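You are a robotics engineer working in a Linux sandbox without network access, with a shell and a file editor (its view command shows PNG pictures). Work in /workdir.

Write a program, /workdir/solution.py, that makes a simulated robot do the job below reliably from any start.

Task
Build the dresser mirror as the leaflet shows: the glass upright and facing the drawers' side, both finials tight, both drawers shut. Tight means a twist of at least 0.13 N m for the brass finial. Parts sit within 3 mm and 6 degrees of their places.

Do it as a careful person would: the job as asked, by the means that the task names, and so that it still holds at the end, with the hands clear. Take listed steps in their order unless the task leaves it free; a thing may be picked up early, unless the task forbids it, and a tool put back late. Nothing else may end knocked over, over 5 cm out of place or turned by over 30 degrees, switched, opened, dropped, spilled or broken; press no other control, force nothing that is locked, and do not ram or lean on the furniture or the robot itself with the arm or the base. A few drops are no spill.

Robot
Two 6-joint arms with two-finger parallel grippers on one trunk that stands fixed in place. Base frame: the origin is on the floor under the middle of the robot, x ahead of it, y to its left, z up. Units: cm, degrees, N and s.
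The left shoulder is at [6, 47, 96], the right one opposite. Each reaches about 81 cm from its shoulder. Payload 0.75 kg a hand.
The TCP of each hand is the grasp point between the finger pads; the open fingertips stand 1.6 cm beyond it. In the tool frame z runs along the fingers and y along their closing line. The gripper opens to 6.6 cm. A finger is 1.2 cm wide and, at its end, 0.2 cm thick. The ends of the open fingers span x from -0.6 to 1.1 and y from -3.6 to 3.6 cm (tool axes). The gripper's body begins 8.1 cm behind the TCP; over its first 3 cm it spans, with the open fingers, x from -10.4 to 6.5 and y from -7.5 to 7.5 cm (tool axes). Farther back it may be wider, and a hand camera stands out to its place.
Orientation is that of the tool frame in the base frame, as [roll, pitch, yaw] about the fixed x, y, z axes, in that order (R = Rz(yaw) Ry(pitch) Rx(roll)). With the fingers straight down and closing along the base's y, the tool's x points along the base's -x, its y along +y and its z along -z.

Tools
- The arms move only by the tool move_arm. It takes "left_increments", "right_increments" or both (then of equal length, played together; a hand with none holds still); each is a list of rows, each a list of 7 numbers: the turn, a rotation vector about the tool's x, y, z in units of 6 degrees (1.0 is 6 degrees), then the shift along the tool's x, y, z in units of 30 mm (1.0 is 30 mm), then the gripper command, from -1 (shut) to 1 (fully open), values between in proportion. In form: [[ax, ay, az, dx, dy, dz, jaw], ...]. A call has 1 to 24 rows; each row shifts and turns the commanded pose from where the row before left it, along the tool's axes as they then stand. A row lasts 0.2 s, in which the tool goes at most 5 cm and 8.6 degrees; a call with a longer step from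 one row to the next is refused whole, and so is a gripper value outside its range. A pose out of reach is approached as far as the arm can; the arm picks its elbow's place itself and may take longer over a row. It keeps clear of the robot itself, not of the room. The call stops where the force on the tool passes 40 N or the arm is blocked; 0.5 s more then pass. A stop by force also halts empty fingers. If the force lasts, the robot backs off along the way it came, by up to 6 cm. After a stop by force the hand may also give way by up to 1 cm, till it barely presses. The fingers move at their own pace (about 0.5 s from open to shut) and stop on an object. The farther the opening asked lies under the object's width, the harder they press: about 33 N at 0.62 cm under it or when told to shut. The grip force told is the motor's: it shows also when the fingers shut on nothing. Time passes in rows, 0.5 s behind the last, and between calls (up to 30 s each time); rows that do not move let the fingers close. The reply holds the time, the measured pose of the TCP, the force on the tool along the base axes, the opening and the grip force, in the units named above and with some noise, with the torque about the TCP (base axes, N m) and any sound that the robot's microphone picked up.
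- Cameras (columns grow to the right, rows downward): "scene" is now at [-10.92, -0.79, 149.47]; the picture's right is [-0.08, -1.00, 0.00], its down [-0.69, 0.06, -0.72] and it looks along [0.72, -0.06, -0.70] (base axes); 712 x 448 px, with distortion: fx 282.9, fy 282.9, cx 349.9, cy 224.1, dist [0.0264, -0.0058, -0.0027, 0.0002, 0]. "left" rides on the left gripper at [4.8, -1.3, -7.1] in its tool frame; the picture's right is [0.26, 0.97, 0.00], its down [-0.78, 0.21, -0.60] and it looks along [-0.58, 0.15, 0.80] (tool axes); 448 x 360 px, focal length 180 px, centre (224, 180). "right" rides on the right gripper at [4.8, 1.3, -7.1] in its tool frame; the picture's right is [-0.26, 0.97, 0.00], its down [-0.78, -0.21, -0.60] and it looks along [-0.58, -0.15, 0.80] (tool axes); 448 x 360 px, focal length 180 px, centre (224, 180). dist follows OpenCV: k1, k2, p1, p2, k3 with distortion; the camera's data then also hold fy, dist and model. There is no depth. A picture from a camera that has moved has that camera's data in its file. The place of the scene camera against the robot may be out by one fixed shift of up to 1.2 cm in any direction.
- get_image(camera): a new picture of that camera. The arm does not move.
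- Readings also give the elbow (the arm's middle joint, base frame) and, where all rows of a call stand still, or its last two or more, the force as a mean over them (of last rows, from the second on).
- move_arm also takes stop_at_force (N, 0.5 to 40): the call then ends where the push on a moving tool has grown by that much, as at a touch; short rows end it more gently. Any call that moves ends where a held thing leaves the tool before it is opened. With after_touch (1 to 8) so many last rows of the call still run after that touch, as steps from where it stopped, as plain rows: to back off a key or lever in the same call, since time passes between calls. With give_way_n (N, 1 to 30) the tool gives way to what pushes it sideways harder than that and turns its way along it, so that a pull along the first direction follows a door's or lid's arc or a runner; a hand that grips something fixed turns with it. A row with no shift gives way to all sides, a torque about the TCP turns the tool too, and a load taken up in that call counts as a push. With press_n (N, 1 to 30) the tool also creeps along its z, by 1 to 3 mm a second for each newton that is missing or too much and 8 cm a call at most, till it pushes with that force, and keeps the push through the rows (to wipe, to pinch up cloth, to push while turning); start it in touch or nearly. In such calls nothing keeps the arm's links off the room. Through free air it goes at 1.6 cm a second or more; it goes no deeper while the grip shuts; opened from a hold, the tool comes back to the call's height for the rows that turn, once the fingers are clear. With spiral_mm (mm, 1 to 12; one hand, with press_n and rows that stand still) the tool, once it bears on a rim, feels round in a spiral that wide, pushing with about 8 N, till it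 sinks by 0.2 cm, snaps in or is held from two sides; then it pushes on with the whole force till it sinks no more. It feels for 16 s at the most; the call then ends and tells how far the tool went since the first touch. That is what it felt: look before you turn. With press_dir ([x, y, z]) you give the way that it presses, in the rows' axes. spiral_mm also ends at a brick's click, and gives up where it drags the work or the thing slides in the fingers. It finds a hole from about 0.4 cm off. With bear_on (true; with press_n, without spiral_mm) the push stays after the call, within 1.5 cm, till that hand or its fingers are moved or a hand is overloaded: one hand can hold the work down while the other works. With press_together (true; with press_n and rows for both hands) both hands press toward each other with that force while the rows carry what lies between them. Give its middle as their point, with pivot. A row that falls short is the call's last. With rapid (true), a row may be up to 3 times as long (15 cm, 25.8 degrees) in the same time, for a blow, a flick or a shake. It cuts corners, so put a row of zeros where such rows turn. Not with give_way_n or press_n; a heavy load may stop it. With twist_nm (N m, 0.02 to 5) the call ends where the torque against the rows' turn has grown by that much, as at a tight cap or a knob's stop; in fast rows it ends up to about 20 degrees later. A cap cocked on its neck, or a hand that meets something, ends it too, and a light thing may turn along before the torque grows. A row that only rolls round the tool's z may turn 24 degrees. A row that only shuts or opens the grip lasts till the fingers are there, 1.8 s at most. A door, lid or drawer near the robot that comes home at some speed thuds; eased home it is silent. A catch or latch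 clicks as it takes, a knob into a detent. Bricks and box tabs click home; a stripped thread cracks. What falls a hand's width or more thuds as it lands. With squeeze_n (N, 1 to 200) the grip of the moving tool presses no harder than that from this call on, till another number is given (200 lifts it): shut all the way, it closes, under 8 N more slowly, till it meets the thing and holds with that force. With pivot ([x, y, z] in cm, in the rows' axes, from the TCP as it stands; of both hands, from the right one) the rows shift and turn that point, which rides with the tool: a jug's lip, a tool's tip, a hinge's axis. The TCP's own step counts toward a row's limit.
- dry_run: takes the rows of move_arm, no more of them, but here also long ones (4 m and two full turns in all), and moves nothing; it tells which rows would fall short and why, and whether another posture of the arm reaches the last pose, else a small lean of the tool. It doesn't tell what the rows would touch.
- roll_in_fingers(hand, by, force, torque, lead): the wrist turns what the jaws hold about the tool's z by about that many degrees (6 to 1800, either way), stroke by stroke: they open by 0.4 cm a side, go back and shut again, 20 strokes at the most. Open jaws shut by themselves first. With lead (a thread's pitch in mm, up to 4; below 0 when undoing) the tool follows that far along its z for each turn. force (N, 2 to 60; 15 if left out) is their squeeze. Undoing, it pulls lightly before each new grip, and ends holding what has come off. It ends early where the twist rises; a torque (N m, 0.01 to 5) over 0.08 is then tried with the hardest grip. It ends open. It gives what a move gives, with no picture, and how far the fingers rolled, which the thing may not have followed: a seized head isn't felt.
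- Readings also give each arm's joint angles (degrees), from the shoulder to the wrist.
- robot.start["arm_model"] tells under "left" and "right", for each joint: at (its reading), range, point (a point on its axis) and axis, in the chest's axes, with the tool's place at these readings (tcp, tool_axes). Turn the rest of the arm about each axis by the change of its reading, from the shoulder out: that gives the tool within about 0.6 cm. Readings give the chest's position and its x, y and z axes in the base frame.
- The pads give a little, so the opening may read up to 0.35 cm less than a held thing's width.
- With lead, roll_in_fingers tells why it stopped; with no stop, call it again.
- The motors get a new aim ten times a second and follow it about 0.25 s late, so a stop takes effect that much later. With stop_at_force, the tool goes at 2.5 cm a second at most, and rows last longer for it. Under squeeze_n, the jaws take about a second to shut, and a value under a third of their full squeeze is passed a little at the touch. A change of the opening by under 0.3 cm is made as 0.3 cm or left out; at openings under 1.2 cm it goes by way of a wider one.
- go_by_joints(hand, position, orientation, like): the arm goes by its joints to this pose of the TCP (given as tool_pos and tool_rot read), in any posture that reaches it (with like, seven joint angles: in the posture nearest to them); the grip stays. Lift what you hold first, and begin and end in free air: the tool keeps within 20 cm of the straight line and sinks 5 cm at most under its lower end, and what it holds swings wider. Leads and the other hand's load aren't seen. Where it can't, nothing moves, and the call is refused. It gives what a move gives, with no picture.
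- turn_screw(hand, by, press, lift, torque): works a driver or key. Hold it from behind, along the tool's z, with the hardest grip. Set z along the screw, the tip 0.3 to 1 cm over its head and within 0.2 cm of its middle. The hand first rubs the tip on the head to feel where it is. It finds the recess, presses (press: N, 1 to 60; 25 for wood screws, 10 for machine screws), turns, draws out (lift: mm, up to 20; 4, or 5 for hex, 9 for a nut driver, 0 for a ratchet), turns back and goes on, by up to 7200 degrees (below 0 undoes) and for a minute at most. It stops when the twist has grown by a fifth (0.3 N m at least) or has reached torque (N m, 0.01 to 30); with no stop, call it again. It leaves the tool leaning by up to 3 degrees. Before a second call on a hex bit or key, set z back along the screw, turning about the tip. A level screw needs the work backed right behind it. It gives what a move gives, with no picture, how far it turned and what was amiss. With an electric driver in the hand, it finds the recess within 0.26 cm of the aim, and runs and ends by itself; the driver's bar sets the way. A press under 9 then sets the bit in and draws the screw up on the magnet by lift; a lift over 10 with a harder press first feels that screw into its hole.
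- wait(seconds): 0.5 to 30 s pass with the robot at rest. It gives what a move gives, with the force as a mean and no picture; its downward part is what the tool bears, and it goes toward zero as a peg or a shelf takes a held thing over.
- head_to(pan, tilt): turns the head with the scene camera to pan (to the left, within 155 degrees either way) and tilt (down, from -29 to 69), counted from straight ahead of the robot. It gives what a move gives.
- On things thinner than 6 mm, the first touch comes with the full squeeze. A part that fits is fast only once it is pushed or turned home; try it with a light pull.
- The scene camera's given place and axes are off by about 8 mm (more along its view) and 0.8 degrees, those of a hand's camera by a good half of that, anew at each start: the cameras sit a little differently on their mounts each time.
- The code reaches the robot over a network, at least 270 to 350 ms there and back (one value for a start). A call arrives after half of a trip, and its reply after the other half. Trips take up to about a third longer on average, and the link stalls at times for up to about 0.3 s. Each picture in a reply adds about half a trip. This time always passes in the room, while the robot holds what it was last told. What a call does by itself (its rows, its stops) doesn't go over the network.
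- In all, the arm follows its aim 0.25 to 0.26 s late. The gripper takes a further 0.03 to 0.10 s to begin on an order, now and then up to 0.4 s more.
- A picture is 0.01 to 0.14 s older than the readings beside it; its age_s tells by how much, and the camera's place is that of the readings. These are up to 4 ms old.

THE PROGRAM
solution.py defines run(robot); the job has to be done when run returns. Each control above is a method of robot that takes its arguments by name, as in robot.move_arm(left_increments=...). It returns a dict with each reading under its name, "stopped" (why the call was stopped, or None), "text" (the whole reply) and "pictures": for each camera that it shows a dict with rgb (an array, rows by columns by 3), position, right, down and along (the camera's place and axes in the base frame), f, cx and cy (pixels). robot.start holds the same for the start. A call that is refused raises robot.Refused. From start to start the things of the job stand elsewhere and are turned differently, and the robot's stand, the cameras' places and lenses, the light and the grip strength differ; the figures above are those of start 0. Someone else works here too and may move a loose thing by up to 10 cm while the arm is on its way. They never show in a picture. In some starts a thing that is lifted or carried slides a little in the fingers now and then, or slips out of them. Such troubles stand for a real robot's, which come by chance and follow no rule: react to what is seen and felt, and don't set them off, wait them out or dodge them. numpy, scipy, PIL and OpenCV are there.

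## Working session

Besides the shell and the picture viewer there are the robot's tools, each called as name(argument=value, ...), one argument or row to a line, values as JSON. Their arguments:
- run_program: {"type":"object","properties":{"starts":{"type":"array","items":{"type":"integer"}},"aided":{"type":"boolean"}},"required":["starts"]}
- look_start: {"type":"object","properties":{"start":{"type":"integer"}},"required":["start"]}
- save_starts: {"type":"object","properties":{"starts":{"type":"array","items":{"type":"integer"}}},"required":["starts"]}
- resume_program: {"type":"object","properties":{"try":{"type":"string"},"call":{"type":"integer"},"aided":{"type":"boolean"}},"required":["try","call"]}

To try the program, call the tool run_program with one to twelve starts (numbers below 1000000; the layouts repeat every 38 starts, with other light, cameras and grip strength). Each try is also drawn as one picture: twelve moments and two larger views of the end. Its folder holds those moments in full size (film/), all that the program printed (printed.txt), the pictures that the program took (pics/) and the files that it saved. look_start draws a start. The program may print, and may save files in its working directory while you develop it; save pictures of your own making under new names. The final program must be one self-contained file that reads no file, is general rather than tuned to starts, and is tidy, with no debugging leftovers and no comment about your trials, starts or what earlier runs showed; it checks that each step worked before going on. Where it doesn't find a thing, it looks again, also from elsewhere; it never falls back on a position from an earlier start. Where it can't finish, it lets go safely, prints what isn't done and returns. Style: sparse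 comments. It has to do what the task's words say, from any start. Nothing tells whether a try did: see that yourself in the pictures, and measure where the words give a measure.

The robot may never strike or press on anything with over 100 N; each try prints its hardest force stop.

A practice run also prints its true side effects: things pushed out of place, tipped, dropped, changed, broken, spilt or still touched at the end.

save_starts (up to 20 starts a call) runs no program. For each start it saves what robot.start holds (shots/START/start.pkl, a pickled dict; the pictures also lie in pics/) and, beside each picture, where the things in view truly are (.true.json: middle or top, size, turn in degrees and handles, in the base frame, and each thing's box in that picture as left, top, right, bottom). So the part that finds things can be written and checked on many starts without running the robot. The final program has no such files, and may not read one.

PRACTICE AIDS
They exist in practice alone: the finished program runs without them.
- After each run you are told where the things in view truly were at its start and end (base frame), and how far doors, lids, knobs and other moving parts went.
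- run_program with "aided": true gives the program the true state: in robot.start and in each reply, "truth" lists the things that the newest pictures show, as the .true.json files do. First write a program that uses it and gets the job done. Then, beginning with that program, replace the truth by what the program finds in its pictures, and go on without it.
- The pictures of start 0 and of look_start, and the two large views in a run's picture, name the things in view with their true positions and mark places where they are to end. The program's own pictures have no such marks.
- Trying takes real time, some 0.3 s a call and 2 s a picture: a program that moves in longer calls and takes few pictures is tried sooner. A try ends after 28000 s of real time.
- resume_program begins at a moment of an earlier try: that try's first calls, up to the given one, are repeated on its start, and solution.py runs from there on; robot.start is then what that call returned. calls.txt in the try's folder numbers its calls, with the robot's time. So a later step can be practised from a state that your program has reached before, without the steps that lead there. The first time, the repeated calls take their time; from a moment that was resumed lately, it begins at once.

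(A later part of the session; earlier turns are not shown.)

View /workdir/runs/042_start117/film.png

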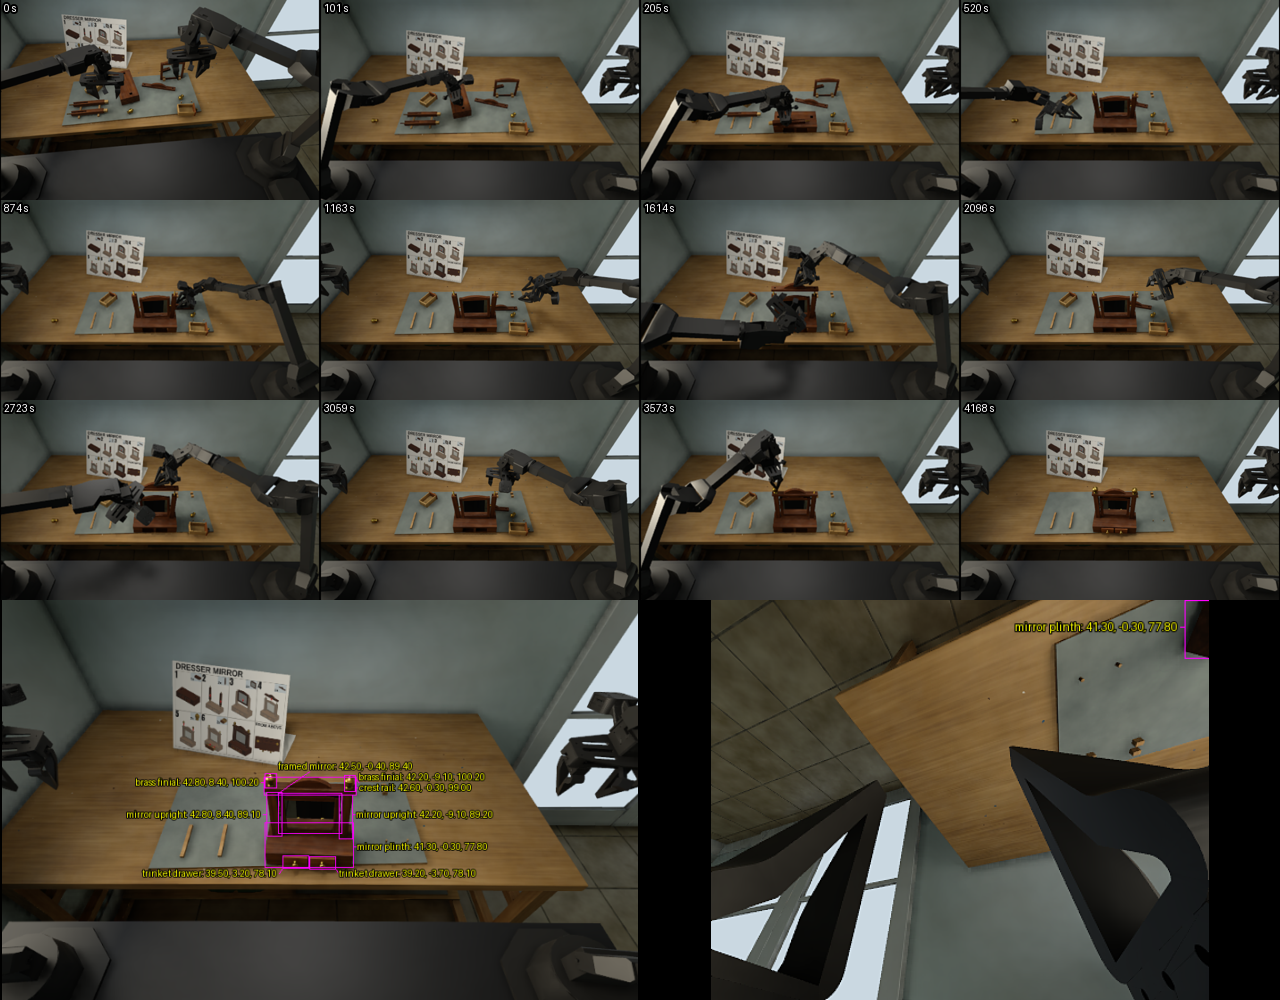

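View /tmp/m.png

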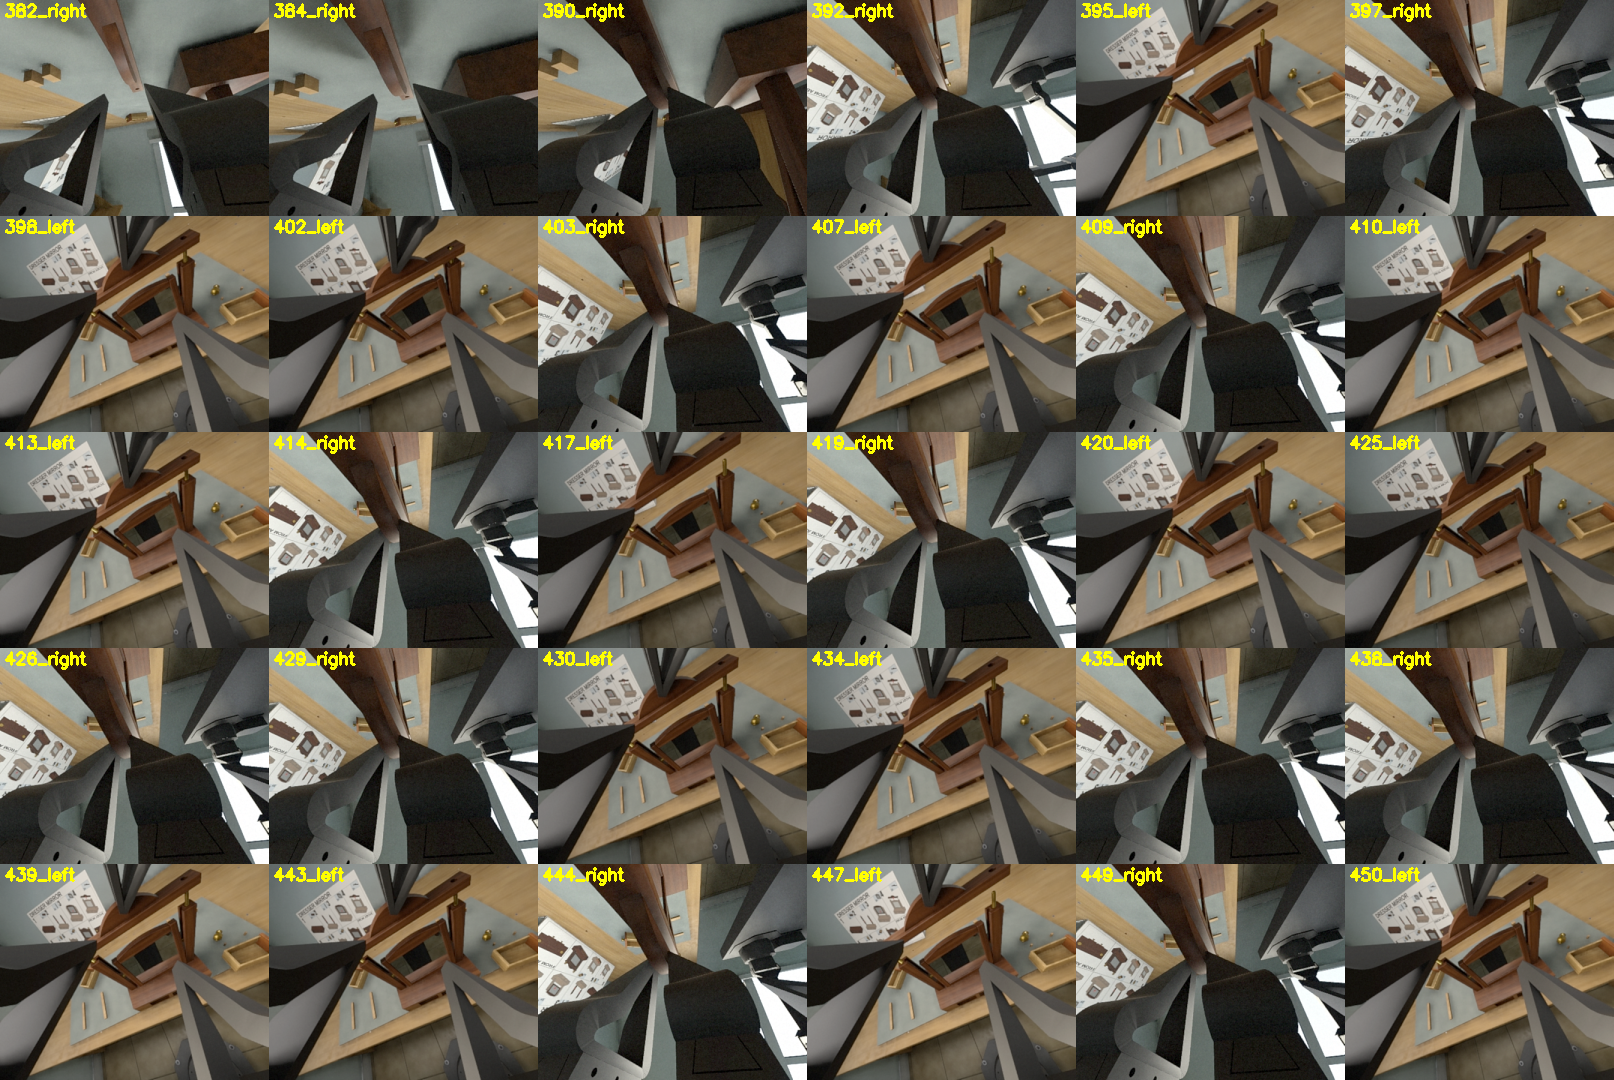

